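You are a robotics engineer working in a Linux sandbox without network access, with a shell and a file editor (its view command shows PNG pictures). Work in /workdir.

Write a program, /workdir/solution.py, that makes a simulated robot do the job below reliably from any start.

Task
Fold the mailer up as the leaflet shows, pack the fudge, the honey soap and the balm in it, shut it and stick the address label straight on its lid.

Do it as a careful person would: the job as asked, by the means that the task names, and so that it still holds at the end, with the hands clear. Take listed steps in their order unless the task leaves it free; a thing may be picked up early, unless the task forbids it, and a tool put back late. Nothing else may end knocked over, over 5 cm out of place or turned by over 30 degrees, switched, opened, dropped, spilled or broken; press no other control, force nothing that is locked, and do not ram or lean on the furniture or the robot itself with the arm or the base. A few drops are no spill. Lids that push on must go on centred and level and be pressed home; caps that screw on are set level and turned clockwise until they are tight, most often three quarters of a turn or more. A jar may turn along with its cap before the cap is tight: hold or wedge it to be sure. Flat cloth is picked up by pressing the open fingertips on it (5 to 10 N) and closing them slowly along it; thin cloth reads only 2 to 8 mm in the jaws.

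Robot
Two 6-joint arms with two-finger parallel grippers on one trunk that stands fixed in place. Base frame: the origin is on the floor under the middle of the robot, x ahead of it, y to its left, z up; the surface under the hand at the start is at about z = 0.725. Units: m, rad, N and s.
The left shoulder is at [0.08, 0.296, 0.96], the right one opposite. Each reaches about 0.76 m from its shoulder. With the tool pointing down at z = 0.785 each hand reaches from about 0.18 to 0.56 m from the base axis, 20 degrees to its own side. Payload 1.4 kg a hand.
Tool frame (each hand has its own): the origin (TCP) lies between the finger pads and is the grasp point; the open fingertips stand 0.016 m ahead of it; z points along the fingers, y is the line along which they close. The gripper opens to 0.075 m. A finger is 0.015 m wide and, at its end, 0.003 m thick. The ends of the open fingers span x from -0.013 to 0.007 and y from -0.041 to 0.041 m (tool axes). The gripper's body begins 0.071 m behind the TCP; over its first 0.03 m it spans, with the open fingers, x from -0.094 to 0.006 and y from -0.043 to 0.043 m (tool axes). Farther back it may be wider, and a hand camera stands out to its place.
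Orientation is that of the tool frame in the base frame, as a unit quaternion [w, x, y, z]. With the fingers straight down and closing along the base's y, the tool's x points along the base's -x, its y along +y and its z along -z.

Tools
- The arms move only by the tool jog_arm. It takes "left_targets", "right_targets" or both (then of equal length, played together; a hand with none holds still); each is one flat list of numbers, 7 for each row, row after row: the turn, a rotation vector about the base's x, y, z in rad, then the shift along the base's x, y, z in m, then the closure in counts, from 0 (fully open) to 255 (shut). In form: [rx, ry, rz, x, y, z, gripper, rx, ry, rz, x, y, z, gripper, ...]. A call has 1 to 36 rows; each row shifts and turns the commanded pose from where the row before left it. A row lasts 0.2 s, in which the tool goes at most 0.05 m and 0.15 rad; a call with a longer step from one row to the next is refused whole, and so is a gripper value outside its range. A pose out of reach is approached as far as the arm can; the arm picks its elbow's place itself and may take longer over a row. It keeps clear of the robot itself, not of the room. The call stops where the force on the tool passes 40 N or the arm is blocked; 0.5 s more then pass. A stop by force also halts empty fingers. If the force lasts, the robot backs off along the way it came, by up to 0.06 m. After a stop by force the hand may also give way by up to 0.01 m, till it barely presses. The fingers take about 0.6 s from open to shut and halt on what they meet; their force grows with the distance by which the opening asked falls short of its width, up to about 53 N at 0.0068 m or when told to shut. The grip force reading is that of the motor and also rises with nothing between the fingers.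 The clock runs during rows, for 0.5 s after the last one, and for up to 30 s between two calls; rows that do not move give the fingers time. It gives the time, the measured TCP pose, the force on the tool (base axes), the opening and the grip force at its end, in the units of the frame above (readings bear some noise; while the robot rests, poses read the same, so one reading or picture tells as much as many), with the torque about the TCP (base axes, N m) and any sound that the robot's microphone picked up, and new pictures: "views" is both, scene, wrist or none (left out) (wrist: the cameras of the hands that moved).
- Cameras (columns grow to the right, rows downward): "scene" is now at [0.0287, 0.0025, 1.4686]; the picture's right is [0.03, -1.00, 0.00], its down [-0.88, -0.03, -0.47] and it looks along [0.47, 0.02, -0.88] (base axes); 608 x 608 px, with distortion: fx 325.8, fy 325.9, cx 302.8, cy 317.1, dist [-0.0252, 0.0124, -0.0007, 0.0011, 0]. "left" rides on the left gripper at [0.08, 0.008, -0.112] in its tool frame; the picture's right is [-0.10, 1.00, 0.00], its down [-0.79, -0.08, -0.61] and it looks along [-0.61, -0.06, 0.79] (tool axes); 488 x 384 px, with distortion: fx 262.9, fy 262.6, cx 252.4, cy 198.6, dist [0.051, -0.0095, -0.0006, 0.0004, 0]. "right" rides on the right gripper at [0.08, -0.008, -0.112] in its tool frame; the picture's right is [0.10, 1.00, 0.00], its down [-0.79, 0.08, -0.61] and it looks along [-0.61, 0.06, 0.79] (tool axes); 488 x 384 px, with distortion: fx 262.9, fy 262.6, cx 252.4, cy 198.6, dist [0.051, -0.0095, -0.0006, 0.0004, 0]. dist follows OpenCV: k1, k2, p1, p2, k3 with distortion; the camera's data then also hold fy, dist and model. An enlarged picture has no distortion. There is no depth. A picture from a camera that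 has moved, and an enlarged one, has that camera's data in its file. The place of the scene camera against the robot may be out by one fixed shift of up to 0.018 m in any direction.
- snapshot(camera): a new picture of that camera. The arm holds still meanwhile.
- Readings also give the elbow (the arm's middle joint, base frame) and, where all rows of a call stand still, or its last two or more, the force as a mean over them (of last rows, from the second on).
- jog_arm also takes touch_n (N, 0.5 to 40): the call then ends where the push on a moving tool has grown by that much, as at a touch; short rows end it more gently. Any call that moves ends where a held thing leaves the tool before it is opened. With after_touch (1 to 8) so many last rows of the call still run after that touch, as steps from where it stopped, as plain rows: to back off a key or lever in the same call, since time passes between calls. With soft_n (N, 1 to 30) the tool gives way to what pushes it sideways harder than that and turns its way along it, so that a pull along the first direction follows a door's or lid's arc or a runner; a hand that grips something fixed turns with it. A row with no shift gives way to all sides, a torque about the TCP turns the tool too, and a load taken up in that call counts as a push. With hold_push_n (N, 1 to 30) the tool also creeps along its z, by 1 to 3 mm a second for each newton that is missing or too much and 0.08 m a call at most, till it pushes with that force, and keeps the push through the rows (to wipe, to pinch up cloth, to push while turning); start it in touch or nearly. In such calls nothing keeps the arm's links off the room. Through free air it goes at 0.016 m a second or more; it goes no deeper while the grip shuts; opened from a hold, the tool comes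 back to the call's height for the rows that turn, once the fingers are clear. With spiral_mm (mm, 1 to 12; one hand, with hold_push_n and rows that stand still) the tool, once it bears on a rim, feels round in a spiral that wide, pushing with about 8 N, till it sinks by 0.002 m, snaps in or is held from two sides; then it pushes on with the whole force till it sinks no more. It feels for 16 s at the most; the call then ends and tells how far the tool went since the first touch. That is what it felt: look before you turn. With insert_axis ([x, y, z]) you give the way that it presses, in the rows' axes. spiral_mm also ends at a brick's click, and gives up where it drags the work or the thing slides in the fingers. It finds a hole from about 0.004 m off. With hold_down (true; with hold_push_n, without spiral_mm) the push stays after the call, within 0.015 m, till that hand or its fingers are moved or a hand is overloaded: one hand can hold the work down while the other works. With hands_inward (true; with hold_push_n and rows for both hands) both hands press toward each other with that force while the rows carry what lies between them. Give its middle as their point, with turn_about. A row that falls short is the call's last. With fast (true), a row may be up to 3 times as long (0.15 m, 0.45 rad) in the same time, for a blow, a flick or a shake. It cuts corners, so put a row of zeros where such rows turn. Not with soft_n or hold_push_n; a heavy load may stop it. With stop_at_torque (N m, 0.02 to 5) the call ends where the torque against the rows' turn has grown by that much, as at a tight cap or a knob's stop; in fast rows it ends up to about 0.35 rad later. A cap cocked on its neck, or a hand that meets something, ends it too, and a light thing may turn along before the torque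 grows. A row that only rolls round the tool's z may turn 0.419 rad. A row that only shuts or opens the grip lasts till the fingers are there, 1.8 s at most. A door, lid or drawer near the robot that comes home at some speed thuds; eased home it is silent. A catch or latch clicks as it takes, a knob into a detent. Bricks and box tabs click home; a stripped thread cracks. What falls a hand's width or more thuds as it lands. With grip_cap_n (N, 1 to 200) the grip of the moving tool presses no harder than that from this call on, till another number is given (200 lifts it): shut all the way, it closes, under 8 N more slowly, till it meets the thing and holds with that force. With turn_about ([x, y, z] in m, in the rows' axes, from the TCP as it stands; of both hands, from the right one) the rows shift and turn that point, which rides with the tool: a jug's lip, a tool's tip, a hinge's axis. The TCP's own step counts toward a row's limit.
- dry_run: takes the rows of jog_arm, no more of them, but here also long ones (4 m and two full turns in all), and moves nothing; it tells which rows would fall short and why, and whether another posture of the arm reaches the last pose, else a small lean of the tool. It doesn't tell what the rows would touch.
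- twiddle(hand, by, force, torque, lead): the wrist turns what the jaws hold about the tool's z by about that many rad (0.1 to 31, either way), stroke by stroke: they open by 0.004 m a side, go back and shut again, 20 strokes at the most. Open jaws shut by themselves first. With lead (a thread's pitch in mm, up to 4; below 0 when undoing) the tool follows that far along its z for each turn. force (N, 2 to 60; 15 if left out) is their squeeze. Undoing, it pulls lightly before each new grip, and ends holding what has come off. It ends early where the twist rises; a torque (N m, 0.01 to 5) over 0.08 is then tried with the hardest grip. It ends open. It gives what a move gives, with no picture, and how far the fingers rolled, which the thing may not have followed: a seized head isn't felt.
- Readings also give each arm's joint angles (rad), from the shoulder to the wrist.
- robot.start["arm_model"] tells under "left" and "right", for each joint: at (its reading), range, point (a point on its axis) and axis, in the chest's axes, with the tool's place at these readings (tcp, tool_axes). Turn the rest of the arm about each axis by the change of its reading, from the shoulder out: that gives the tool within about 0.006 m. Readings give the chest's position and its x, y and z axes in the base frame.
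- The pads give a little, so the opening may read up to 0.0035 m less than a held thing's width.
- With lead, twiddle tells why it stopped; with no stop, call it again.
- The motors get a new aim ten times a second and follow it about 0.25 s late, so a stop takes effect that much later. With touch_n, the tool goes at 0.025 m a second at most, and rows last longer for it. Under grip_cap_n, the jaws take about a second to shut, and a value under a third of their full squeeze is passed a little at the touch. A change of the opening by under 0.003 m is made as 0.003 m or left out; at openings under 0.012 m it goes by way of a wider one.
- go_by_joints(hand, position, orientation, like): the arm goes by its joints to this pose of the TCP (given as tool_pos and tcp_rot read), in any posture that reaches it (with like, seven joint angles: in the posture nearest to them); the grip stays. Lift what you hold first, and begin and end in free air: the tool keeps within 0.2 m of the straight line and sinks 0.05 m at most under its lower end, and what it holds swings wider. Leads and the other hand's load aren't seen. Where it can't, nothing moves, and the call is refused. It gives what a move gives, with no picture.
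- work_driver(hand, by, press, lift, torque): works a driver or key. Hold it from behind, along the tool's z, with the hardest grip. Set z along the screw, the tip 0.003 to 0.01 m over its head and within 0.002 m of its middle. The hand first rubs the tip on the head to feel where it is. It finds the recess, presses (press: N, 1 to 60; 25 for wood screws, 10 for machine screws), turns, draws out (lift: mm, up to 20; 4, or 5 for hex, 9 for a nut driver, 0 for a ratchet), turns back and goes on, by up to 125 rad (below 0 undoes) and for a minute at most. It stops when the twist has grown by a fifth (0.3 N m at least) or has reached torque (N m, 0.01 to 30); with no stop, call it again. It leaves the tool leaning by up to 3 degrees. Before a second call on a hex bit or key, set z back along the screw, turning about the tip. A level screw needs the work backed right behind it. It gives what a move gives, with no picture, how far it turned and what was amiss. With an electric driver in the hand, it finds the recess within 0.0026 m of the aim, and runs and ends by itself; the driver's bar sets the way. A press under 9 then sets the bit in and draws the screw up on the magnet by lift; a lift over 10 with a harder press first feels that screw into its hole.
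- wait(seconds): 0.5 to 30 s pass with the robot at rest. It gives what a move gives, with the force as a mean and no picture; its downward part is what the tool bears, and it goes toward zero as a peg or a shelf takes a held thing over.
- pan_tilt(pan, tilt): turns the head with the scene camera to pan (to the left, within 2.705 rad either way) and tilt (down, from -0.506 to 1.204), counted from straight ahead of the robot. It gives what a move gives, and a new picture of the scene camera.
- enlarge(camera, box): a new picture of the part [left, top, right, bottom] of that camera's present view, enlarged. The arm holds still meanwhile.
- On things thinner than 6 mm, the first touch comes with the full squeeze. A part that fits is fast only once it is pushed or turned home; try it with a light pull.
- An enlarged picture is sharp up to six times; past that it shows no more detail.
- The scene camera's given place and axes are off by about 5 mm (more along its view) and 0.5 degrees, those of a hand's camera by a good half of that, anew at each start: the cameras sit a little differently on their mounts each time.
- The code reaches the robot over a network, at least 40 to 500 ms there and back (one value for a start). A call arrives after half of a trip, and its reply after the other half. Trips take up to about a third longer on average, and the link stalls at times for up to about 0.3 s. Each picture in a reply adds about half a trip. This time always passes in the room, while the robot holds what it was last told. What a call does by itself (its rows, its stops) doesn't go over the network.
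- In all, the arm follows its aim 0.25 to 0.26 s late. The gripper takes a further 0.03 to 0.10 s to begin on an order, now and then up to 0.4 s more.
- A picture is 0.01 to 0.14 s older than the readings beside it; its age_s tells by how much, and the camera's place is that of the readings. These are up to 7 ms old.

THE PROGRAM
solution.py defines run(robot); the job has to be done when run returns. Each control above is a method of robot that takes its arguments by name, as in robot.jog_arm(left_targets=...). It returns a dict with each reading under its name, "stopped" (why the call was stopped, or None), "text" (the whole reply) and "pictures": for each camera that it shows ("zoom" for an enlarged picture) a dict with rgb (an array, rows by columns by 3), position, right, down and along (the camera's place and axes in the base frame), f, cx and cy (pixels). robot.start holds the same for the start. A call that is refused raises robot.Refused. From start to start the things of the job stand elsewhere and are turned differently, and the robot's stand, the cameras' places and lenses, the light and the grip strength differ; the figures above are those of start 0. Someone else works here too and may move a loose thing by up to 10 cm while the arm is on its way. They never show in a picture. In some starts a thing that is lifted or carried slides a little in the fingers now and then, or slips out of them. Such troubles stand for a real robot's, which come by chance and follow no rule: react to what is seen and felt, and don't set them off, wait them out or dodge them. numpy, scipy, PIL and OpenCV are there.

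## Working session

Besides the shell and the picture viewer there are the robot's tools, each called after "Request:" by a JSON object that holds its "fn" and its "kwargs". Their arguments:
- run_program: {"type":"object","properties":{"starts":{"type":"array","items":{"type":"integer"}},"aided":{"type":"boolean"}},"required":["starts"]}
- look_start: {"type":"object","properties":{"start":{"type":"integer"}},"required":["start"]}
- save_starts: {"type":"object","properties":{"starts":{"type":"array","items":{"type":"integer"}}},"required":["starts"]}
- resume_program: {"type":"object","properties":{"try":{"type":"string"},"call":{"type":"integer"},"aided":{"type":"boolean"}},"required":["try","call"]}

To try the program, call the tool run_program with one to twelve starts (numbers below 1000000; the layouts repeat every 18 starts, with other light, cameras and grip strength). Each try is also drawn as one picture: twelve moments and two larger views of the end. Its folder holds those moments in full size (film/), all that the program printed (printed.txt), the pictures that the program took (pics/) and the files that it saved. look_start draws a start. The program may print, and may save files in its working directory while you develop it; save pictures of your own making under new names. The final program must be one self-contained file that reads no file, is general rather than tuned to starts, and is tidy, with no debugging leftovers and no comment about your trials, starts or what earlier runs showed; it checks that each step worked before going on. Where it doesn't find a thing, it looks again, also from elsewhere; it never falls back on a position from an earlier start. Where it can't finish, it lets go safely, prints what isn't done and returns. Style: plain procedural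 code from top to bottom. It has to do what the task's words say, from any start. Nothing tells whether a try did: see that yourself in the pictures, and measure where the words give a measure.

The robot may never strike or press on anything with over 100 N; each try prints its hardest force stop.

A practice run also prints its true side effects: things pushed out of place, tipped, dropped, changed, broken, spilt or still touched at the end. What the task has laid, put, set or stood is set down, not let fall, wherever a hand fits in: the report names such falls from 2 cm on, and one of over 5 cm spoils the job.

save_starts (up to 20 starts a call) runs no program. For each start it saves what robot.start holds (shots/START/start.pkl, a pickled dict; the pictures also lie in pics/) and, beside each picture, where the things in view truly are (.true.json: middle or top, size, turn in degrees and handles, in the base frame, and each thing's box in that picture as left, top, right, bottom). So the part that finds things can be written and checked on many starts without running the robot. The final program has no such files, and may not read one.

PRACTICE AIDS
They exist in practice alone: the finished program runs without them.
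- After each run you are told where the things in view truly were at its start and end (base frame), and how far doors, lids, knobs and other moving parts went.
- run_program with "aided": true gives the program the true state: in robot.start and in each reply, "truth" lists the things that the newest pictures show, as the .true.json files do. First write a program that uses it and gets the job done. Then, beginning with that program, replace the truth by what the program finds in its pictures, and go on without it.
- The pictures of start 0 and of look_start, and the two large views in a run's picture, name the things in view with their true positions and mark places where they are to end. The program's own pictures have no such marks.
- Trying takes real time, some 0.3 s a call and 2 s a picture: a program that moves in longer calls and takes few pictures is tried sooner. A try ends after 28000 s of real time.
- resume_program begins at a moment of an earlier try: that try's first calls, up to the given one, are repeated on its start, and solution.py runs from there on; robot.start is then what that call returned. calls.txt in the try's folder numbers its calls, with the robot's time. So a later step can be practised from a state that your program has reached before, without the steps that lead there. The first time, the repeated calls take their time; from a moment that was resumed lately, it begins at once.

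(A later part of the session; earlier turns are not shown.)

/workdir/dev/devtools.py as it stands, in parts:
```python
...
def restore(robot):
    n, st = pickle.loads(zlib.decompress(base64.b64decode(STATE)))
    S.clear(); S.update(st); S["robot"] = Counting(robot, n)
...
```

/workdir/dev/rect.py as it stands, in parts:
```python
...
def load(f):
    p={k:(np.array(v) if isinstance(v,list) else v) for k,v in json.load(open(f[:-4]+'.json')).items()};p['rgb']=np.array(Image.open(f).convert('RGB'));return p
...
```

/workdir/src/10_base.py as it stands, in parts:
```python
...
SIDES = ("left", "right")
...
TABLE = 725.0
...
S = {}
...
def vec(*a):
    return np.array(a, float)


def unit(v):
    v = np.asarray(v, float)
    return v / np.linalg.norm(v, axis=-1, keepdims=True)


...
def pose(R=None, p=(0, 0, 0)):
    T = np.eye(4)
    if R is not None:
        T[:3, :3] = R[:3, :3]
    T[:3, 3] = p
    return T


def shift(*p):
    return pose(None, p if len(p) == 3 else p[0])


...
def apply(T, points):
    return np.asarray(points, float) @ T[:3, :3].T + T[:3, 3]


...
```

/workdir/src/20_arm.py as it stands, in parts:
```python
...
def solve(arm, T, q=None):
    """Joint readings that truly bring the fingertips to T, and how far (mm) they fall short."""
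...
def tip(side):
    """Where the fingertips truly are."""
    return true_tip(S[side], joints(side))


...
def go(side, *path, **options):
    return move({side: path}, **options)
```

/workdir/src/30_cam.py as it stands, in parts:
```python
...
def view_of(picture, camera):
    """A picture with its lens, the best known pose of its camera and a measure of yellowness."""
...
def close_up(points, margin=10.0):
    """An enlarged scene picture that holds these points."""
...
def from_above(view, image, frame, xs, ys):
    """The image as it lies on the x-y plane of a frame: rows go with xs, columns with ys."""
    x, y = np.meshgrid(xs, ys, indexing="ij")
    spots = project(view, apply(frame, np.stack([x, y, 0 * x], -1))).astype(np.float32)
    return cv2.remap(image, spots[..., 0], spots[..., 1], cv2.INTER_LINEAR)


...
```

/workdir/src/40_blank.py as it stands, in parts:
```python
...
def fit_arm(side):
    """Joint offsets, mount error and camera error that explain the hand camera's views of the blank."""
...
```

```bash
cd /workdir && cat dev/build.py dev/devtools.py dev/x1.py dev/m.py
```

```text
#!/usr/bin/env python3
"""build.py EXPERIMENT [RUN MARK]  -> solution.py"""
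import sys,glob,pickle,zlib,base64
src=''.join(open(f).read() for f in sorted(glob.glob('/workdir/src/*.py')))
if sys.argv[1]=='final': open('/workdir/solution.py','w').write(src);sys.exit()
src+=open('/workdir/dev/devtools.py').read()
if len(sys.argv)>2:
    d=glob.glob(f'/workdir/runs/{sys.argv[2]}*')[0]
    b=open(f'{d}/state_{sys.argv[3]}.pkl','rb').read()
    src+='STATE=%r\n'%base64.b64encode(zlib.compress(b));print('resume',d.split('/')[-1],'call',pickle.loads(b)[0])
src+=open(f'/workdir/dev/{sys.argv[1]}.py').read()
compile(src,'s','exec')
open('/workdir/solution.py','w').write(src)


# ---------------------------------------------------------------- DEV ONLY
import pickle, base64, zlib
np.set_printoptions(precision=1, suppress=True, linewidth=220)
class Counting:
    def __init__(self, robot, n): self.r, self.n, self.start, self.Refused, self.truth = robot, n, robot.start, robot.Refused, {}
    def __getattr__(self, name):
        def f(**kw):
            self.n += 1
            out = getattr(self.r, name)(**kw)
            if out.get("truth"): self.truth.update({t["name"]: t for t in out["truth"]}); self.fresh = {t["name"]: t for t in out["truth"]}
            if out.get("stopped"): print("   [stop]", self.n, str(out["stopped"])[:150])
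            if name == "jog_arm":
                for k, v in out.items():
                    if "sound" in k or "heard" in k or "micro" in k: print("   [sound]", self.n, k, v)
            return out
        return f
def mark(name):
    st = {k: v for k, v in S.items() if k != "robot"}
    st["reply"] = {k: v for k, v in st["reply"].items() if k != "pictures"}
    st["overview"] = dict(st["overview"], rgb=np.zeros((608, 608, 0)), yellow=None)
    pickle.dump((S["robot"].n, st), open(f"state_{name}.pkl", "wb"))
    print("MARK", name, "call", S["robot"].n, "t", S["reply"]["t"])
def restore(robot):
    n, st = pickle.loads(zlib.decompress(base64.b64decode(STATE)))
    S.clear(); S.update(st); S["robot"] = Counting(robot, n)
SHORT = {"front wall": "F", "back wall": "B", "lid": "L", "tuck flap": "T", "front ear": "fe", "back ear": "be", "outer wall": "o", "wall top": "t", "inner wall": "i", "lid wing": "w"}
def truth(tag="", look=True):
    if look:
        close_up(apply(S["box"], [(-130, -200, 0), (-130, 200, 0), (200, 200, 150), (200, -200, 150)]))
    out = []
    for n, t in sorted(getattr(S["robot"], "fresh", {}).items()):
        if "now" in t:
            n = n[7:]; pre = ""
            for sd in SIDES:
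                if n.startswith(sd): pre = sd[0].upper(); n = n[len(sd) + 1:]
            if abs(t["now"]) > 0.6: out.append(f"{pre}{SHORT.get(n, n)}={t['now']:.0f}")
        elif n == "mailer": out.insert(0, f"box{[round(1e3 * c) for c in t['centre']]},{t['yaw']:.0f},{t['tilt']}")
    print("T", S["robot"].n, tag, " ".join(out))
def rep(side, tag=""):
    B = inv(S["box"])
    print(" ", S["robot"].n, tag, side, "tip", (B @ tip(side))[:3, 3], "aim", (B @ aim(side))[:3, 3], "F", B[:3, :3] @ force(side), "w", round(opening(side), 1))
def run(robot):
    restore(robot)
    B = S["box"]
    s = "right"
    def P(z, roll, w):
        return B @ hand((-49, -30, z), 90, 0, roll) @ shift(0, w / 2, 0)
    for k in range(3):
        go(s, P(-8, -3.5, 75), speed=40); rep(s)
        go(s, 58., grip_cap_n=9, settle=1); rep(s)
        w = opening(s)
        T = aim(s); A = apply(T, (0, -w / 2, -7))
        go(s, *[turn(B[:3, 1], a, A) @ T for a in (7, 14, 21, 28)], speed=100); rep(s); print(S["reply"]["right_gripper_force"], S["reply"]["right_torque"]); truth("up")
        go(s, 75., settle=2); truth("open")
        go(s, shift(0, 0, 14) @ aim(s), P(8, -3.5, 75), speed=60)
    mark("lifted")
#!/usr/bin/env python3
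"""montage: m.py out cols size run pics..."""
import sys,glob
from PIL import Image,ImageDraw
cols=int(sys.argv[1]);size=int(sys.argv[2]);fs=[]
last=sorted(glob.glob('/workdir/runs/*'))[-1]
for a in sys.argv[3:]:
    if a.startswith('r='): last=glob.glob('/workdir/runs/'+a[2:]+'*')[0];continue
    fs+=sorted(glob.glob(a if '/' in a else last+'/pics/'+a+'.png') or glob.glob(last+'/'+a+'.png'))
rows=(len(fs)+cols-1)//cols
ims=[Image.open(f).convert('RGB') for f in fs]
h=max(int(size*i.height/i.width) for i in ims)
W=Image.new('RGB',(cols*size,rows*h))
for i,(f,im) in enumerate(zip(fs,ims)):
    im=im.resize((size,int(size*im.height/im.width)),Image.LANCZOS);ImageDraw.Draw(im).text((3,3),f.split('/')[-1],fill=(255,0,255))
    W.paste(im,((i%cols)*size,(i//cols)*h))
W.save('/workdir/pics/m.png');print(len(fs),W.size)
```

```bash
cd /workdir && ls runs runs/013_start0 runs/013_start0/pics start0 start0/pics shots/0 shots/0/pics 2>/dev/null; ls pics; cat runs/013_start0/printed.txt; cat shots/0/pics/*scene*.true.json | head -150
```

```text
runs:
002_start0
003_start0
004_start0
004_start18
005_start0
006_start0
007_start0
008_start0
009_start0
010_start0
011_start0
012_start0
013_start0

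runs/013_start0:
calls.txt
film
film.png
pics
printed.txt
solution.py
state_lifted.pkl

runs/013_start0/pics:
043_zoom.json
043_zoom.png
045_zoom.json
045_zoom.png
051_zoom.json
051_zoom.png
054_zoom.json
054_zoom.png
060_zoom.json
060_zoom.png
062_zoom.json
062_zoom.png

shots/0:
pics
start.pkl

shots/0/pics:
000_left.json
000_left.png
000_left.true.json
000_right.json
000_right.png
000_right.true.json
000_scene.json
000_scene.png
000_scene.true.json

start0:
pics

start0/pics:
000_left.json
000_left.png
000_right.json
000_right.png
000_scene.json
000_scene.png
blank.png
leaf.png
m.png
ov0.png
ov1.png
rect.png
  26  right tip [-88.8 -31.   -0.6] aim [-86.4 -30.  -10.3] F [ 1.9  3.  23.1] w 74.9
  27  right tip [-92.  -31.2  -0.6] aim [-86.4 -30.  -10.3] F [-2.9  2.5 23.6] w 62.5
  28  right tip [-90.7 -31.3  15.5] aim [-87.  -30.    5.2] F [-1.4 -0.2 12.1] w 57.0
0.1 [0.05, -0.3, 0.05]
T 29 up box[402, -31, 727],-90,0 F=5 Ro=1
T 31 open box[402, -31, 727],-90,0 F=5 Ro=1
  33  right tip [-87.6 -29.4   0.1] aim [-86.4 -30.  -10.3] F [ 1.2  2.3 23.9] w 74.9
  34  right tip [-91.7 -30.3  -0.4] aim [-86.4 -30.  -10.3] F [-4.8  1.9 23.5] w 60.2
  35  right tip [-89.9 -31.   16.1] aim [-87.1 -30.    4.6] F [-1.7  0.9 13.5] w 59.5
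7.8 [-0.01, -0.57, 0.05]
T 36 up box[403, -32, 726],-90,0 F=33
T 38 open box[403, -32, 727],-90,0 F=8
  40  right tip [-86.8 -29.6  -0. ] aim [-86.4 -30.  -10.3] F [-0.5  1.4 23.8] w 74.9
  41  right tip [-90.2 -30.3  -0.3] aim [-86.4 -30.  -10.3] F [-3.1  2.7 21. ] w 61.9
  42  right tip [-87.8 -30.3  15.5] aim [-87.  -30.    5.1] F [-0.4  2.6 13.3] w 59.1
8.1 [0.08, -0.52, 0.21]
T 43 up box[405, -32, 726],-89,0 F=35
T 45 open box[405, -33, 727],-89,0 F=14
MARK lifted call 46 t 99.4
{"time_s": 0.0, "things": [{"name": "mailer", "centre": [0.406, -0.031, 0.726], "size": [0.186, 0.113, 0.003], "yaw": -90.0, "tilt": 0, "foot_top_z": [0.725, 0.728], "box": [284, 298, 360, 341]}, {"name": "fudge", "centre": [0.55, 0.192, 0.734], "size": [0.09, 0.048, 0.018], "yaw": 158.0, "tilt": 0, "foot_top_z": [0.725, 0.743], "box": [226, 253, 257, 286]}, {"name": "mailer inside", "top": [0.41, -0.031, 0.728], "size": [0.142, 0.086], "yaw": -90.0}, {"name": "honey soap", "centre": [0.38, 0.367, 0.734], "size": [0.07, 0.045, 0.018], "yaw": -55.0, "tilt": 0, "foot_top_z": [0.725, 0.743], "box": [147, 309, 181, 337]}, {"name": "balm", "centre": [0.502, 0.295, 0.734], "size": [0.049, 0.049, 0.018], "yaw": 175.0, "tilt": 0, "foot_top_z": [0.725, 0.743], "box": [191, 273, 210, 292]}, {"name": "address label", "centre": [0.464, -0.336, 0.8], "size": [0.06, 0.085, 0.0], "yaw": -123.0, "tilt": 0, "foot_top_z": [0.799, 0.801], "box": [432, 270, 469, 306]}, {"name": "mailer left inner wall", "centre": [0.405, 0.164, 0.726], "handles": [[0.405, 0.187, 0.726]], "moves": "turns", "axis": [1.0, 0.0, 0.0], "pivot": [0.405, 0.133, 0.726], "now": 0.0, "shut_open": [90.0, 0.0], "box": [231, 299, 260, 337]}, {"name": "mailer left wall top", "centre": [0.405, 0.129, 0.726], "moves": "turns", "axis": [1.0, 0.0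, 0.0], "pivot": [0.405, 0.126, 0.726], "now": 0.0, "shut_open": [90.0, 0.0], "box": [256, 299, 262, 337]}, {"name": "mailer left outer wall", "centre": [0.406, 0.094, 0.726], "moves": "turns", "axis": [1.0, 0.0, 0.0], "pivot": [0.406, 0.063, 0.726], "now": -0.0, "shut_open": [90.0, 0.0], "box": [258, 298, 287, 339]}, {"name": "label feeder", "centre": [0.498, -0.358, 0.762], "size": [0.12, 0.118, 0.075], "yaw": -123.0, "tilt": 0, "foot_top_z": [0.725, 0.8], "box": [417, 250, 488, 316]}, {"name": "mailer left front ear", "centre": [0.319, 0.084, 0.726], "handles": [[0.323, 0.104, 0.726]], "moves": "turns", "axis": [1.0, 0.0, 0.0], "pivot": [0.317, 0.059, 0.726], "now": -0.0, "shut_open": [90.0, 0.0], "box": [263, 339, 286, 362]}, {"name": "mailer left back ear", "centre": [0.492, 0.085, 0.726], "handles": [[0.488, 0.104, 0.726]], "moves": "turns", "axis": [1.0, 0.0, 0.0], "pivot": [0.494, 0.06, 0.726], "now": 0.0, "shut_open": [90.0, 0.0], "box": [268, 280, 289, 298]}, {"name": "mailer left lid wing", "centre": [0.58, 0.075, 0.726], "handles": [[0.592, 0.098, 0.726]], "moves": "turns", "axis": [1.0, 0.0, 0.0], "pivot": [0.578, 0.052, 0.726], "now": 0.0, "shut_open": [90.0, 0.0], "box": [274, 249, 293, 278]}, {"name": "mailer front wall", "centre": [0.318, -0.031, 0.726], "moves": "turns", "axis": [0.0, 1.0, 0.0], "pivot": [0.349, -0.031, 0.726], "now": 0.0, "shut_open": [90.0, 0.0], "box": [283, 338, 361, 365]}, {"name": "mailer right inner wall", "centre": [0.406, -0.225, 0.726], "handles": [[0.406, -0.248, 0.726]], "moves": "turns", "axis": [-1.0, 0.0, 0.0], "pivot": [0.406, -0.194, 0.726], "now": 0.0, "shut_open": [90.0, 0.0], "box": [384, 302, 414, 340]}, {"name": "mailer back wall", "centre": [0.494, -0.03, 0.726], "moves": "turns", "axis": [0.0, -1.0, 0.0], "pivot":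 [0.462, -0.03, 0.726], "now": -0.0, "shut_open": [90.0, 0.0], "box": [287, 279, 357, 300]}]}
```

View /workdir/start0/pics/000_scene.png

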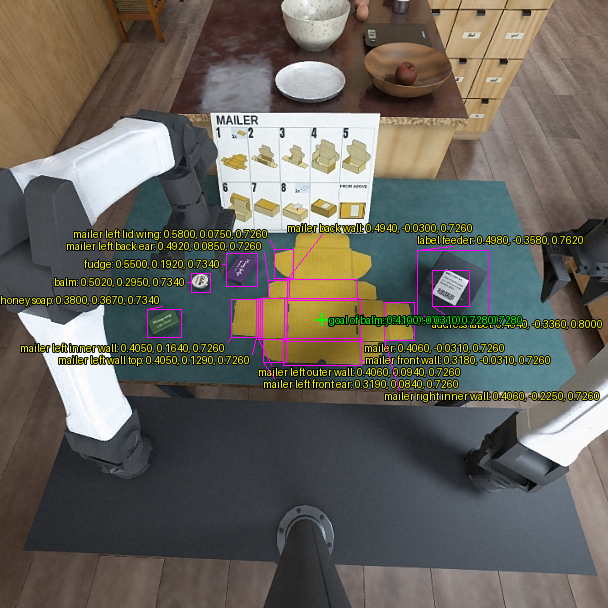

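View /workdir/pics/leaf.png

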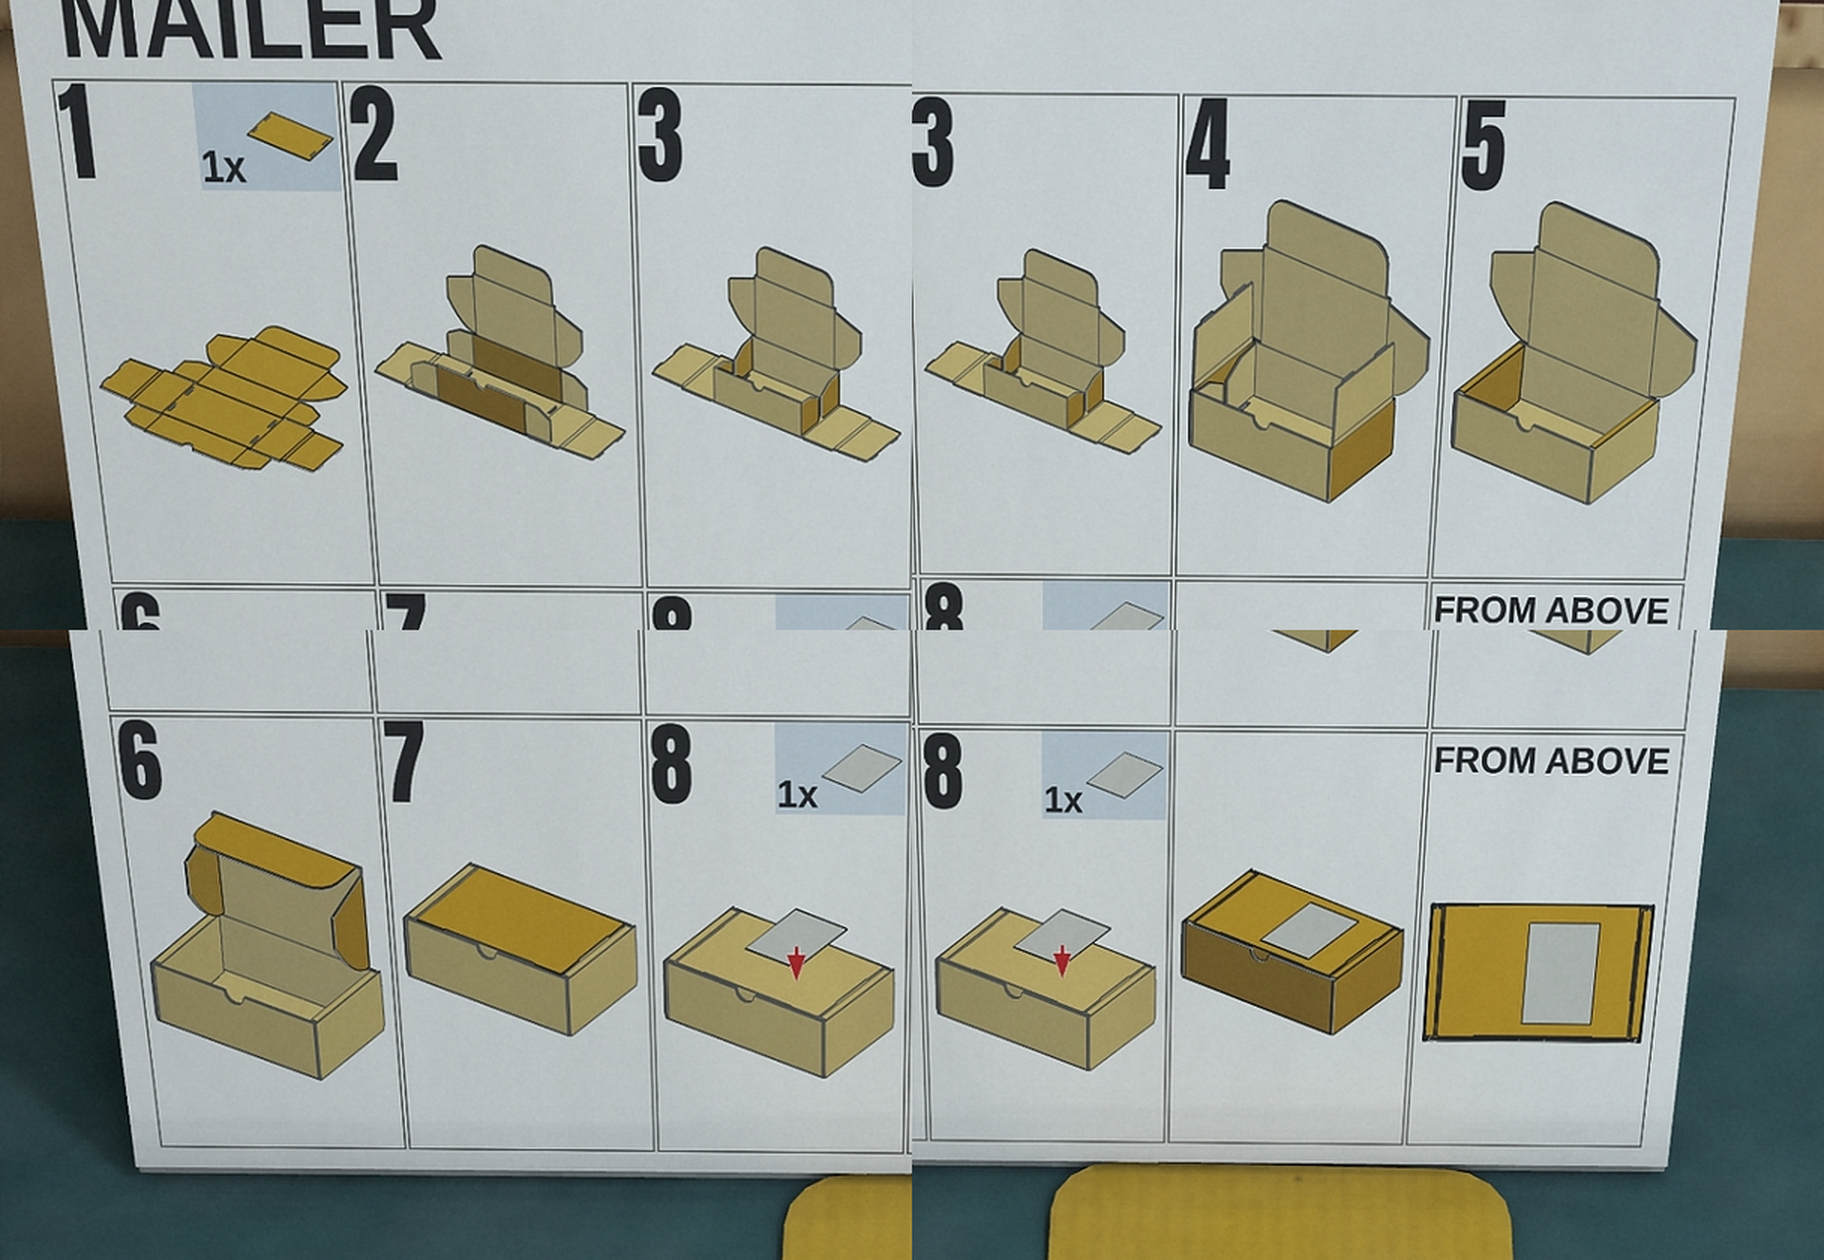

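View /workdir/runs/013_start0/film.png

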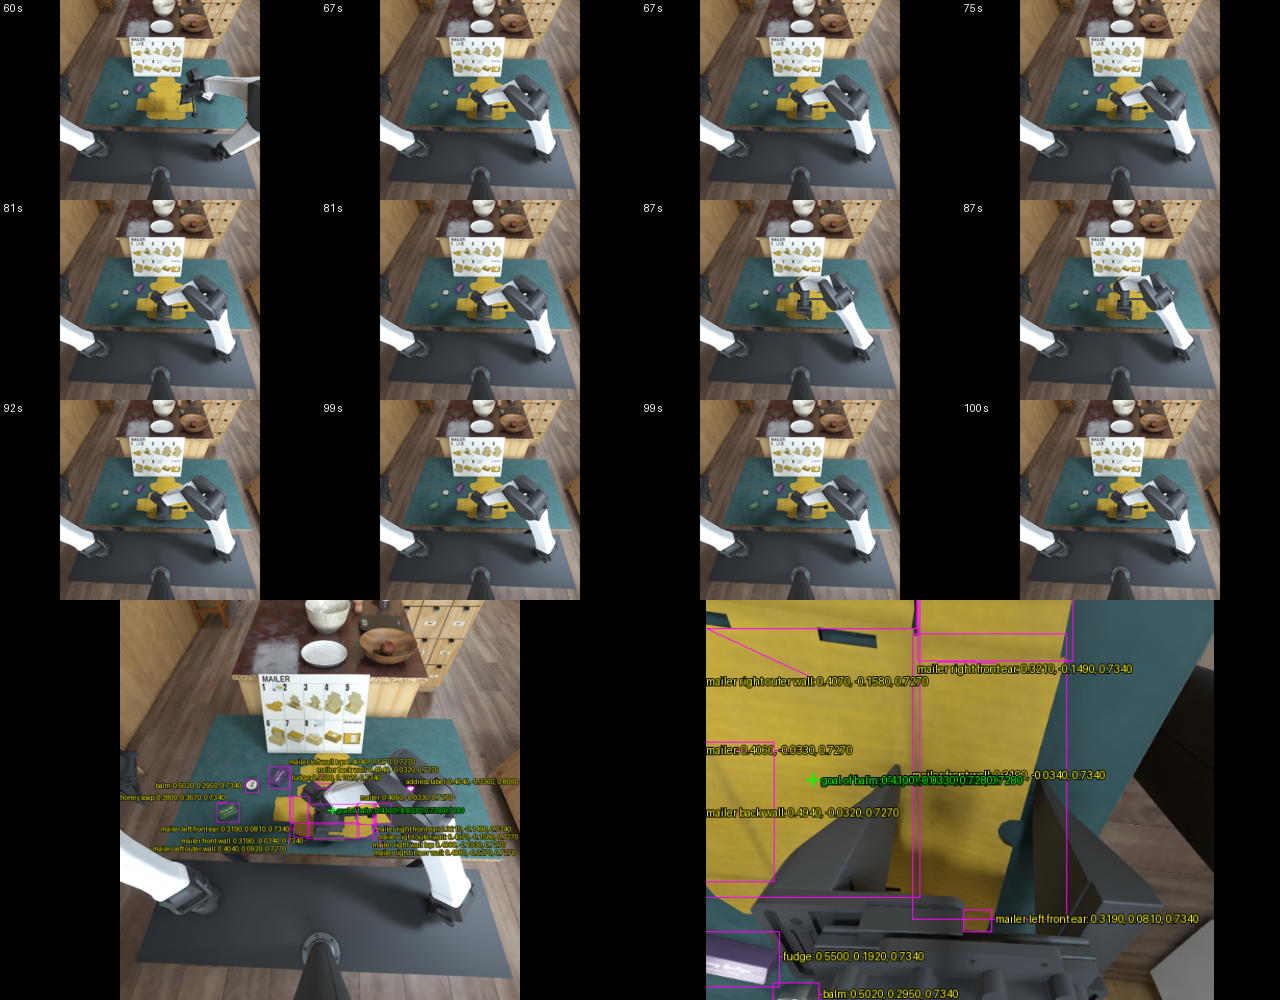

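```bash
cd /workdir && cat > dev/x2.py <<'EOF'
def run(robot):
    restore(robot)
    for sd in SIDES: fit_arm(sd)
    s = "right"
    print(np.degrees(S[s]["range"]), S[s]["point"], S[s]["axis"], sep="\n")
    cam = S["overview"]["pose"]
    print(cam)
    out = []
    p = vec(400, -20, 1000)
    look = unit(p - cam[:3, 3])
    zt = unit(np.cross(look, vec(1, 0, 0.5)))
    if zt[1] < 0: zt = -zt
    for name, w in (("x-", 75.), ("x-", 0.), ("y", 75.), ("x+", 75.)):
        if name[0] == "x":
            xt = look * (1 if name == "x+" else -1); yt = np.cross(zt, xt)
        else:
            yt = look; xt = np.cross(yt, zt)
        T = pose(np.stack([xt, yt, zt], 1), p + 60 * zt)
        q, e = solve(S[s], T)
        print(name, e, np.degrees(q))
        if e > 1: continue
        go(s, (T, w), speed=200, settle=2)
        Tt = tip(s)
        v = close_up(apply(Tt, [(x, y, z) for x in (-110, 110) for y in (-90, 90) for z in (20, -240)]))
        g = np.arange(-130, 130, 0.4); h = np.arange(-250, 20, 0.4)
        F = Tt @ (pose(np.stack([Z, Y, -X], 1)) if name[0] == "x" else pose(np.stack([Z, X, Y], 1)))
        im = from_above(v, v["rgb"], F, h, g).astype(np.uint8)
        im = np.clip(255 * (im / 255.) ** 0.55, 0, 255).astype(np.uint8)
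        for k in range(-120, 121, 20): im[::3, int((k + 130) / .4)] = (255, 0, 0) if k else (0, 0, 255)
        for k in range(-240, 1, 20): im[int((k + 250) / .4), ::3] = (255, 0, 0) if k else (0, 0, 255)
        out.append(im)
    cv2.imwrite("handshape.png", np.hstack(out)[..., ::-1])
EOF
python3 dev/build.py x2 005 cal
```

```text
resume 005_start0 call 23
```

Request:
{"fn": "resume_program", "kwargs": {"try": "005_start0", "call": 23}}

```text
start 0: the program ran to its end; ended at 69 s after 2 calls; force stops 0; side effects: none; picture: runs/014_start0/film.png
truly, at the start (base frame, m): mailer middle [0.406, -0.031, 0.726], turned -90.0 degrees; fudge middle [0.55, 0.192, 0.734], turned 158.0 degrees; mailer inside top [0.41, -0.031, 0.728], turned -90.0 degrees; honey soap middle [0.38, 0.367, 0.734], turned -55.0 degrees; balm middle [0.502, 0.295, 0.734], turned 175.0 degrees; address label middle [0.464, -0.336, 0.8], turned -123.0 degrees; mailer left inner wall middle [0.405, 0.164, 0.726], turned to 0.0 degrees (shut 90.0, open 0.0); mailer left wall top middle [0.405, 0.129, 0.726], turned to 0.0 degrees (shut 90.0, open 0.0); mailer left outer wall middle [0.406, 0.094, 0.726], turned to -0.0 degrees (shut 90.0, open 0.0); label feeder middle [0.498, -0.358, 0.762], turned -123.0 degrees; mailer left front ear middle [0.319, 0.084, 0.726], turned to -0.0 degrees (shut 90.0, open 0.0); mailer left back ear middle [0.492, 0.085, 0.726], turned to 0.0 degrees (shut 90.0, open 0.0); mailer left lid wing middle [0.58, 0.075, 0.726], turned to 0.0 degrees (shut 90.0, open 0.0); mailer front wall middle [0.318, -0.031, 0.726], turned to 0.0 degrees (shut 90.0, open 0.0); mailer right inner wall middle [0.406, -0.225, 0.726], turned to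 0.0 degrees (shut 90.0, open 0.0); mailer back wall middle [0.494, -0.03, 0.726], turned to -0.0 degrees (shut 90.0, open 0.0)
truly, at the end (base frame, m): mailer middle [0.406, -0.031, 0.726], turned -90.0 degrees; fudge middle [0.55, 0.192, 0.734], turned 158.0 degrees; mailer inside top [0.41, -0.031, 0.728], turned -90.0 degrees; honey soap middle [0.38, 0.367, 0.734], turned -55.0 degrees; balm middle [0.502, 0.295, 0.734], turned 175.0 degrees; mailer left outer wall middle [0.406, 0.094, 0.726], turned to -0.0 degrees (shut 90.0, open 0.0); mailer front wall middle [0.318, -0.031, 0.726], turned to 0.0 degrees (shut 90.0, open 0.0); mailer left front ear middle [0.319, 0.084, 0.726], turned to -0.0 degrees (shut 90.0, open 0.0); mailer left wall top middle [0.405, 0.129, 0.726], turned to 0.0 degrees (shut 90.0, open 0.0); mailer left back ear middle [0.492, 0.085, 0.726], turned to 0.0 degrees (shut 90.0, open 0.0); mailer back wall middle [0.494, -0.03, 0.726], turned to -0.0 degrees (shut 90.0, open 0.0); mailer left inner wall middle [0.405, 0.164, 0.726], turned to 0.0 degrees (shut 90.0, open 0.0); mailer right front ear middle [0.319, -0.146, 0.726], turned to -0.0 degrees (shut 90.0, open 0.0); mailer right outer wall middle [0.406, -0.156, 0.726], turned to -0.0 degrees (shut 90.0, open 0.0); mailer right back ear middle [0.493, -0.145, 0.726], turned to 0.0 degrees (shut 90.0, open 0.0); mailer left lid wing middle [0.58, 0.075, 0.726], turned to 0.0 degrees (shut 90.0, open 0.0)
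truly, parts that move: mailer left inner wall turns from 90 (shut) to 0 (open) degrees: 0 at the start, 0 to 0 on the way, 0 at the end; mailer left wall top turns from 90 (shut) to 0 (open) degrees: 0 at the start, 0 to 0 on the way, 0 at the end; mailer left outer wall turns from 90 (shut) to 0 (open) degrees: -0 at the start, -0 to -0 on the way, -0 at the end; mailer left front ear turns from 90 (shut) to 0 (open) degrees: -0 at the start, -0 to -0 on the way, -0 at the end; mailer left back ear turns from 90 (shut) to 0 (open) degrees: 0 at the start, 0 to 0 on the way, 0 at the end; mailer left lid wing turns from 90 (shut) to 0 (open) degrees: 0 at the start, 0 to 0 on the way, 0 at the end; mailer front wall turns from 90 (shut) to 0 (open) degrees: 0 at the start, 0 to 0 on the way, 0 at the end; mailer right inner wall turns from 90 (shut) to 0 (open) degrees: 0 at the start, 0 to 0 on the way, 0 at the end
[[-148.  173.]
 [ -88.  118.]
 [   2.  175.]
 [ -88.   88.]
 [   2.  178.]
 [-118.  118.]]
[[  60.  -300.1  919. ]
 [  77.6 -309.6  959.9]
 [ 175.9 -362.9 1199.1]
 [ 397.  -482.8 1179.8]
 [ 432.1 -501.9 1106. ]
 [ 397.4 -483.5 1070.5]]
[[ 0.   0.   1. ]
 [ 0.5  0.9  0. ]
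 [ 0.5  0.9  0. ]
 [ 0.5  0.9  0. ]
 [-0.9  0.5 -0. ]
 [ 0.  -0.  -1. ]]
[[   0.    -0.9    0.5   42.2]
 [  -1.    -0.     0.     3.7]
 [  -0.    -0.5   -0.9 1458.7]
 [   0.     0.     0.     1. ]]
x- 59.19567299235042 [ 25.4  33.  126.5 -67.1  27.2 116.9]
x- 59.19567299235042 [ 25.4  33.  126.5 -67.1  27.2 116.9]
y 306.950700338369 [ 27.7  43.5 133.5 -85.2  29.5 116.9]
x+ 0.0028316922941662532 [ 29.9  11.9 135.6 -55.7  31.7 -40.8]
```

```bash
cd /workdir && cat > dev/x2.py <<'EOF'
def run(robot):
    restore(robot)
    for sd in SIDES: fit_arm(sd)
    s = "right"
    cam = S["overview"]["pose"]
    out = []
    p = vec(400, -20, 1000)
    look = unit(p - cam[:3, 3])
    zt = unit(np.cross(look, vec(1, 0, 0.5)))
    if zt[1] < 0: zt = -zt
    for name, w in (("x+", 75.), ("x+", 0.), ("y-", 75.), ("y+", 75.)):
        if name[0] == "x":
            xt = look * (1 if name == "x+" else -1); yt = np.cross(zt, xt)
        else:
            yt = look * (1 if name == "y+" else -1); xt = np.cross(yt, zt)
        T = pose(np.stack([xt, yt, zt], 1), p + 60 * zt)
        q, e = solve(S[s], T)
        print(name, e, np.degrees(q))
        if e > 1: continue
        go(s, (T, w), speed=200, settle=2)
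        Tt = tip(s)
        v = close_up(apply(Tt, [(x, y, z) for x in (-110, 110) for y in (-90, 90) for z in (20, -240)]))
        g = np.arange(-130, 130, 0.5); h = np.arange(-250, 20, 0.5)
        F = Tt @ (pose(np.stack([Z, Y, -X], 1)) if name[0] == "x" else pose(np.stack([Z, X, Y], 1)))
        im = from_above(v, v["rgb"], F, h, g).astype(np.uint8)
        im = np.clip(255 * (im / 255.) ** 0.55, 0, 255).astype(np.uint8)
        for k in range(-120, 121, 20): im[::4, int((k + 130) / .5)] = (255, 0, 0) if k else (0, 0, 255)
        for k in range(-240, 1, 20): im[int((k + 250) / .5), ::4] = (255, 0, 0) if k else (0, 0, 255)
        out.append(im)
    cv2.imwrite("handshape.png", np.hstack(out)[..., ::-1])
EOF
python3 dev/build.py x2 005 cal
```

```text
resume 005_start0 call 23
```

Request:
{"fn": "resume_program", "kwargs": {"try": "005_start0", "call": 23}}

```text
start 0: the program ran to its end; ended at 75 s after 6 calls; force stops 0; side effects: none; picture: runs/015_start0/film.png
truly, at the start (base frame, m): mailer middle [0.406, -0.031, 0.726], turned -90.0 degrees; fudge middle [0.55, 0.192, 0.734], turned 158.0 degrees; mailer inside top [0.41, -0.031, 0.728], turned -90.0 degrees; honey soap middle [0.38, 0.367, 0.734], turned -55.0 degrees; balm middle [0.502, 0.295, 0.734], turned 175.0 degrees; address label middle [0.464, -0.336, 0.8], turned -123.0 degrees; mailer left inner wall middle [0.405, 0.164, 0.726], turned to 0.0 degrees (shut 90.0, open 0.0); mailer left wall top middle [0.405, 0.129, 0.726], turned to 0.0 degrees (shut 90.0, open 0.0); mailer left outer wall middle [0.406, 0.094, 0.726], turned to -0.0 degrees (shut 90.0, open 0.0); label feeder middle [0.498, -0.358, 0.762], turned -123.0 degrees; mailer left front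 ear middle [0.319, 0.084, 0.726], turned to -0.0 degrees (shut 90.0, open 0.0); mailer left back ear middle [0.492, 0.085, 0.726], turned to 0.0 degrees (shut 90.0, open 0.0); mailer left lid wing middle [0.58, 0.075, 0.726], turned to 0.0 degrees (shut 90.0, open 0.0); mailer front wall middle [0.318, -0.031, 0.726], turned to 0.0 degrees (shut 90.0, open 0.0); mailer right inner wall middle [0.406, -0.225, 0.726], turned to 0.0 degrees (shut 90.0, open 0.0); mailer back wall middle [0.494, -0.03, 0.726], turned to -0.0 degrees (shut 90.0, open 0.0)
truly, at the end (base frame, m): mailer middle [0.406, -0.031, 0.726], turned -90.0 degrees; fudge middle [0.55, 0.192, 0.734], turned 158.0 degrees; mailer inside top [0.41, -0.031, 0.728], turned -90.0 degrees; honey soap middle [0.38, 0.367, 0.734], turned -55.0 degrees; balm middle [0.502, 0.295, 0.734], turned 175.0 degrees; address label middle [0.464, -0.336, 0.8], turned -123.0 degrees; mailer left outer wall middle [0.406, 0.094, 0.726], turned to -0.0 degrees (shut 90.0, open 0.0); mailer left front ear middle [0.319, 0.084, 0.726], turned to -0.0 degrees (shut 90.0, open 0.0); mailer front wall middle [0.318, -0.031, 0.726], turned to 0.0 degrees (shut 90.0, open 0.0); mailer left wall top middle [0.405, 0.129, 0.726], turned to 0.0 degrees (shut 90.0, open 0.0); mailer left back ear middle [0.492, 0.085, 0.726], turned to 0.0 degrees (shut 90.0, open 0.0); mailer back wall middle [0.494, -0.03, 0.726], turned to -0.0 degrees (shut 90.0, open 0.0); mailer left inner wall middle [0.405, 0.164, 0.726], turned to 0.0 degrees (shut 90.0, open 0.0); mailer right front ear middle [0.319, -0.146, 0.726], turned to -0.0 degrees (shut 90.0, open 0.0); mailer right outer wall middle [0.406, -0.156, 0.726], turned to -0.0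 degrees (shut 90.0, open 0.0); mailer left lid wing middle [0.58, 0.075, 0.726], turned to 0.0 degrees (shut 90.0, open 0.0)
truly, parts that move: mailer left inner wall turns from 90 (shut) to 0 (open) degrees: 0 at the start, 0 to 0 on the way, 0 at the end; mailer left wall top turns from 90 (shut) to 0 (open) degrees: 0 at the start, 0 to 0 on the way, 0 at the end; mailer left outer wall turns from 90 (shut) to 0 (open) degrees: -0 at the start, -0 to -0 on the way, -0 at the end; mailer left front ear turns from 90 (shut) to 0 (open) degrees: -0 at the start, -0 to -0 on the way, -0 at the end; mailer left back ear turns from 90 (shut) to 0 (open) degrees: 0 at the start, 0 to 0 on the way, 0 at the end; mailer left lid wing turns from 90 (shut) to 0 (open) degrees: 0 at the start, 0 to 0 on the way, 0 at the end; mailer front wall turns from 90 (shut) to 0 (open) degrees: 0 at the start, 0 to 0 on the way, 0 at the end; mailer right inner wall turns from 90 (shut) to 0 (open) degrees: 0 at the start, 0 to 0 on the way, 0 at the end
x+ 0.0028316922941662532 [ 29.9  11.9 135.6 -55.7  31.7 -40.8]
x+ 0.014565526929569384 [ 29.9  11.9 135.6 -55.7  31.7 -40.8]
y- 0.016881587003382437 [ 25.3  22.7 122.5 -52.9  27.   48.6]
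y+ 305.2040043754262 [ 27.6  42.9 133.6 -84.2  29.2 116.9]
```

View /workdir/runs/015_start0/handshape.png

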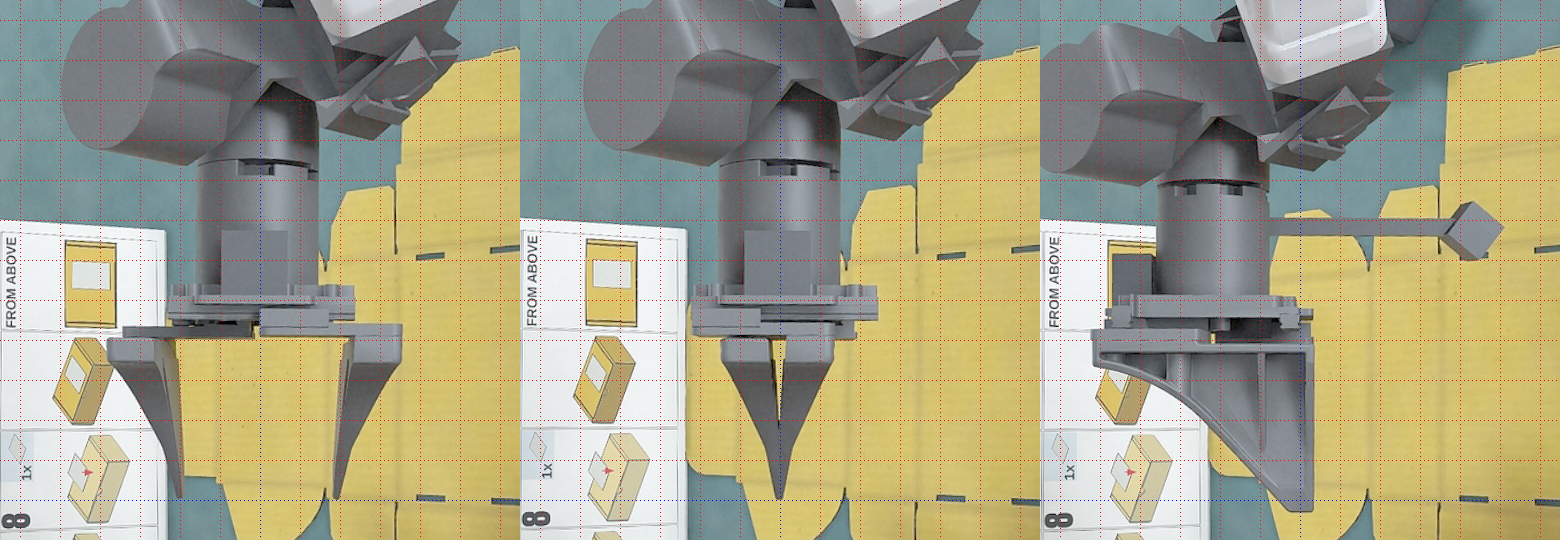

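```bash
cd /workdir
cat > dev/layouts.py <<'EOF'
import sys,pickle,json,glob
src=''.join(open(f).read() for f in sorted(glob.glob('/workdir/src/*.py')));exec(src)
ims=[]
for n in range(18):
    st=pickle.load(open(f'/workdir/shots/{n}/start.pkl','rb'))
    S['scene']=np.eye(4)
    v=view_of(st['pictures']['scene'],'scene')
    xs=np.arange(850,50,-3.0);ys=np.arange(600,-600,-3.0)
    im=from_above(v,v['rgb'],shift(0,0,TABLE),xs,ys).astype(np.uint8).copy()
    for x in range(100,850,100): im[int((850-x)/3),::4]=(255,0,0) if x!=400 else (255,255,255)
    for y in range(-500,600,100): im[::4,int((600-y)/3)]=(255,0,0) if y else (255,255,255)
    cv2.putText(im,str(n),(4,18),0,0.6,(255,0,255),2)
    ims.append(im)
    th={t['name']:t for t in json.load(open(f'/workdir/shots/{n}/pics/000_scene.true.json'))['things']}
    print(n,*[f"{k[:6]}({th[k]['centre'][0]*1e3:.0f},{th[k]['centre'][1]*1e3:.0f},{th[k]['yaw']:.0f})" for k in ('mailer','label feeder','fudge','honey soap','balm') if k in th])
ims+= [ims[0]*0]*2
cv2.imwrite('/workdir/pics/m.png',np.vstack([np.hstack(ims[i:i+4]) for i in range(0,20,4)])[...,::-1])
EOF
python3 dev/layouts.py
```

```text
0 mailer(406,-31,-90) label (498,-358,-123) fudge(550,192,158) honey (380,367,-55) balm(502,295,175)
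1 mailer(337,-8,-115) fudge(491,413,173) honey (326,395,41) balm(422,311,-79)
2 mailer(371,-30,-70) fudge(318,319,156) honey (419,416,41) balm(516,304,-77)
3 mailer(273,-121,-97) fudge(429,136,-81) honey (207,241,128) balm(360,410,176)
4 mailer(419,44,-95) fudge(510,509,154) honey (605,284,11) balm(405,397,101)
5 mailer(306,-28,-120) fudge(445,267,16) honey (288,272,141) balm(500,152,79)
6 mailer(248,53,-102) fudge(497,289,-84) honey (257,349,101) balm(320,455,98)
7 mailer(317,-15,-88) fudge(572,225,-130) honey (409,222,0) balm(288,313,-154)
8 mailer(393,75,-116) fudge(512,471,-160) honey (350,381,-101) balm(550,348,62)
9 mailer(238,126,-107) fudge(485,291,-143) honey (392,468,-57) balm(295,441,144)
10 mailer(356,37,-87) fudge(516,345,92) honey (426,271,115) balm(246,252,143)
11 mailer(336,-63,-81) fudge(367,269,179) honey (537,207,-98) balm(405,376,-27)
12 mailer(326,-1,-81) fudge(499,432,77) honey (437,315,29) balm(325,306,-103)
13 mailer(360,-66,-65) fudge(376,374,-60) honey (568,225,23) balm(228,334,83)
14 mailer(449,-126,-76) fudge(533,338,-161) honey (599,113,-142) balm(445,208,59)
15 mailer(299,44,-106) fudge(525,278,-86) honey (402,307,-36) balm(206,425,22)
16 mailer(351,-7,-115) fudge(506,278,34) honey (253,307,83) balm(331,482,98)
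17 mailer(371,65,-106) fudge(630,260,62) honey (499,432,93) balm(287,353,31)
```

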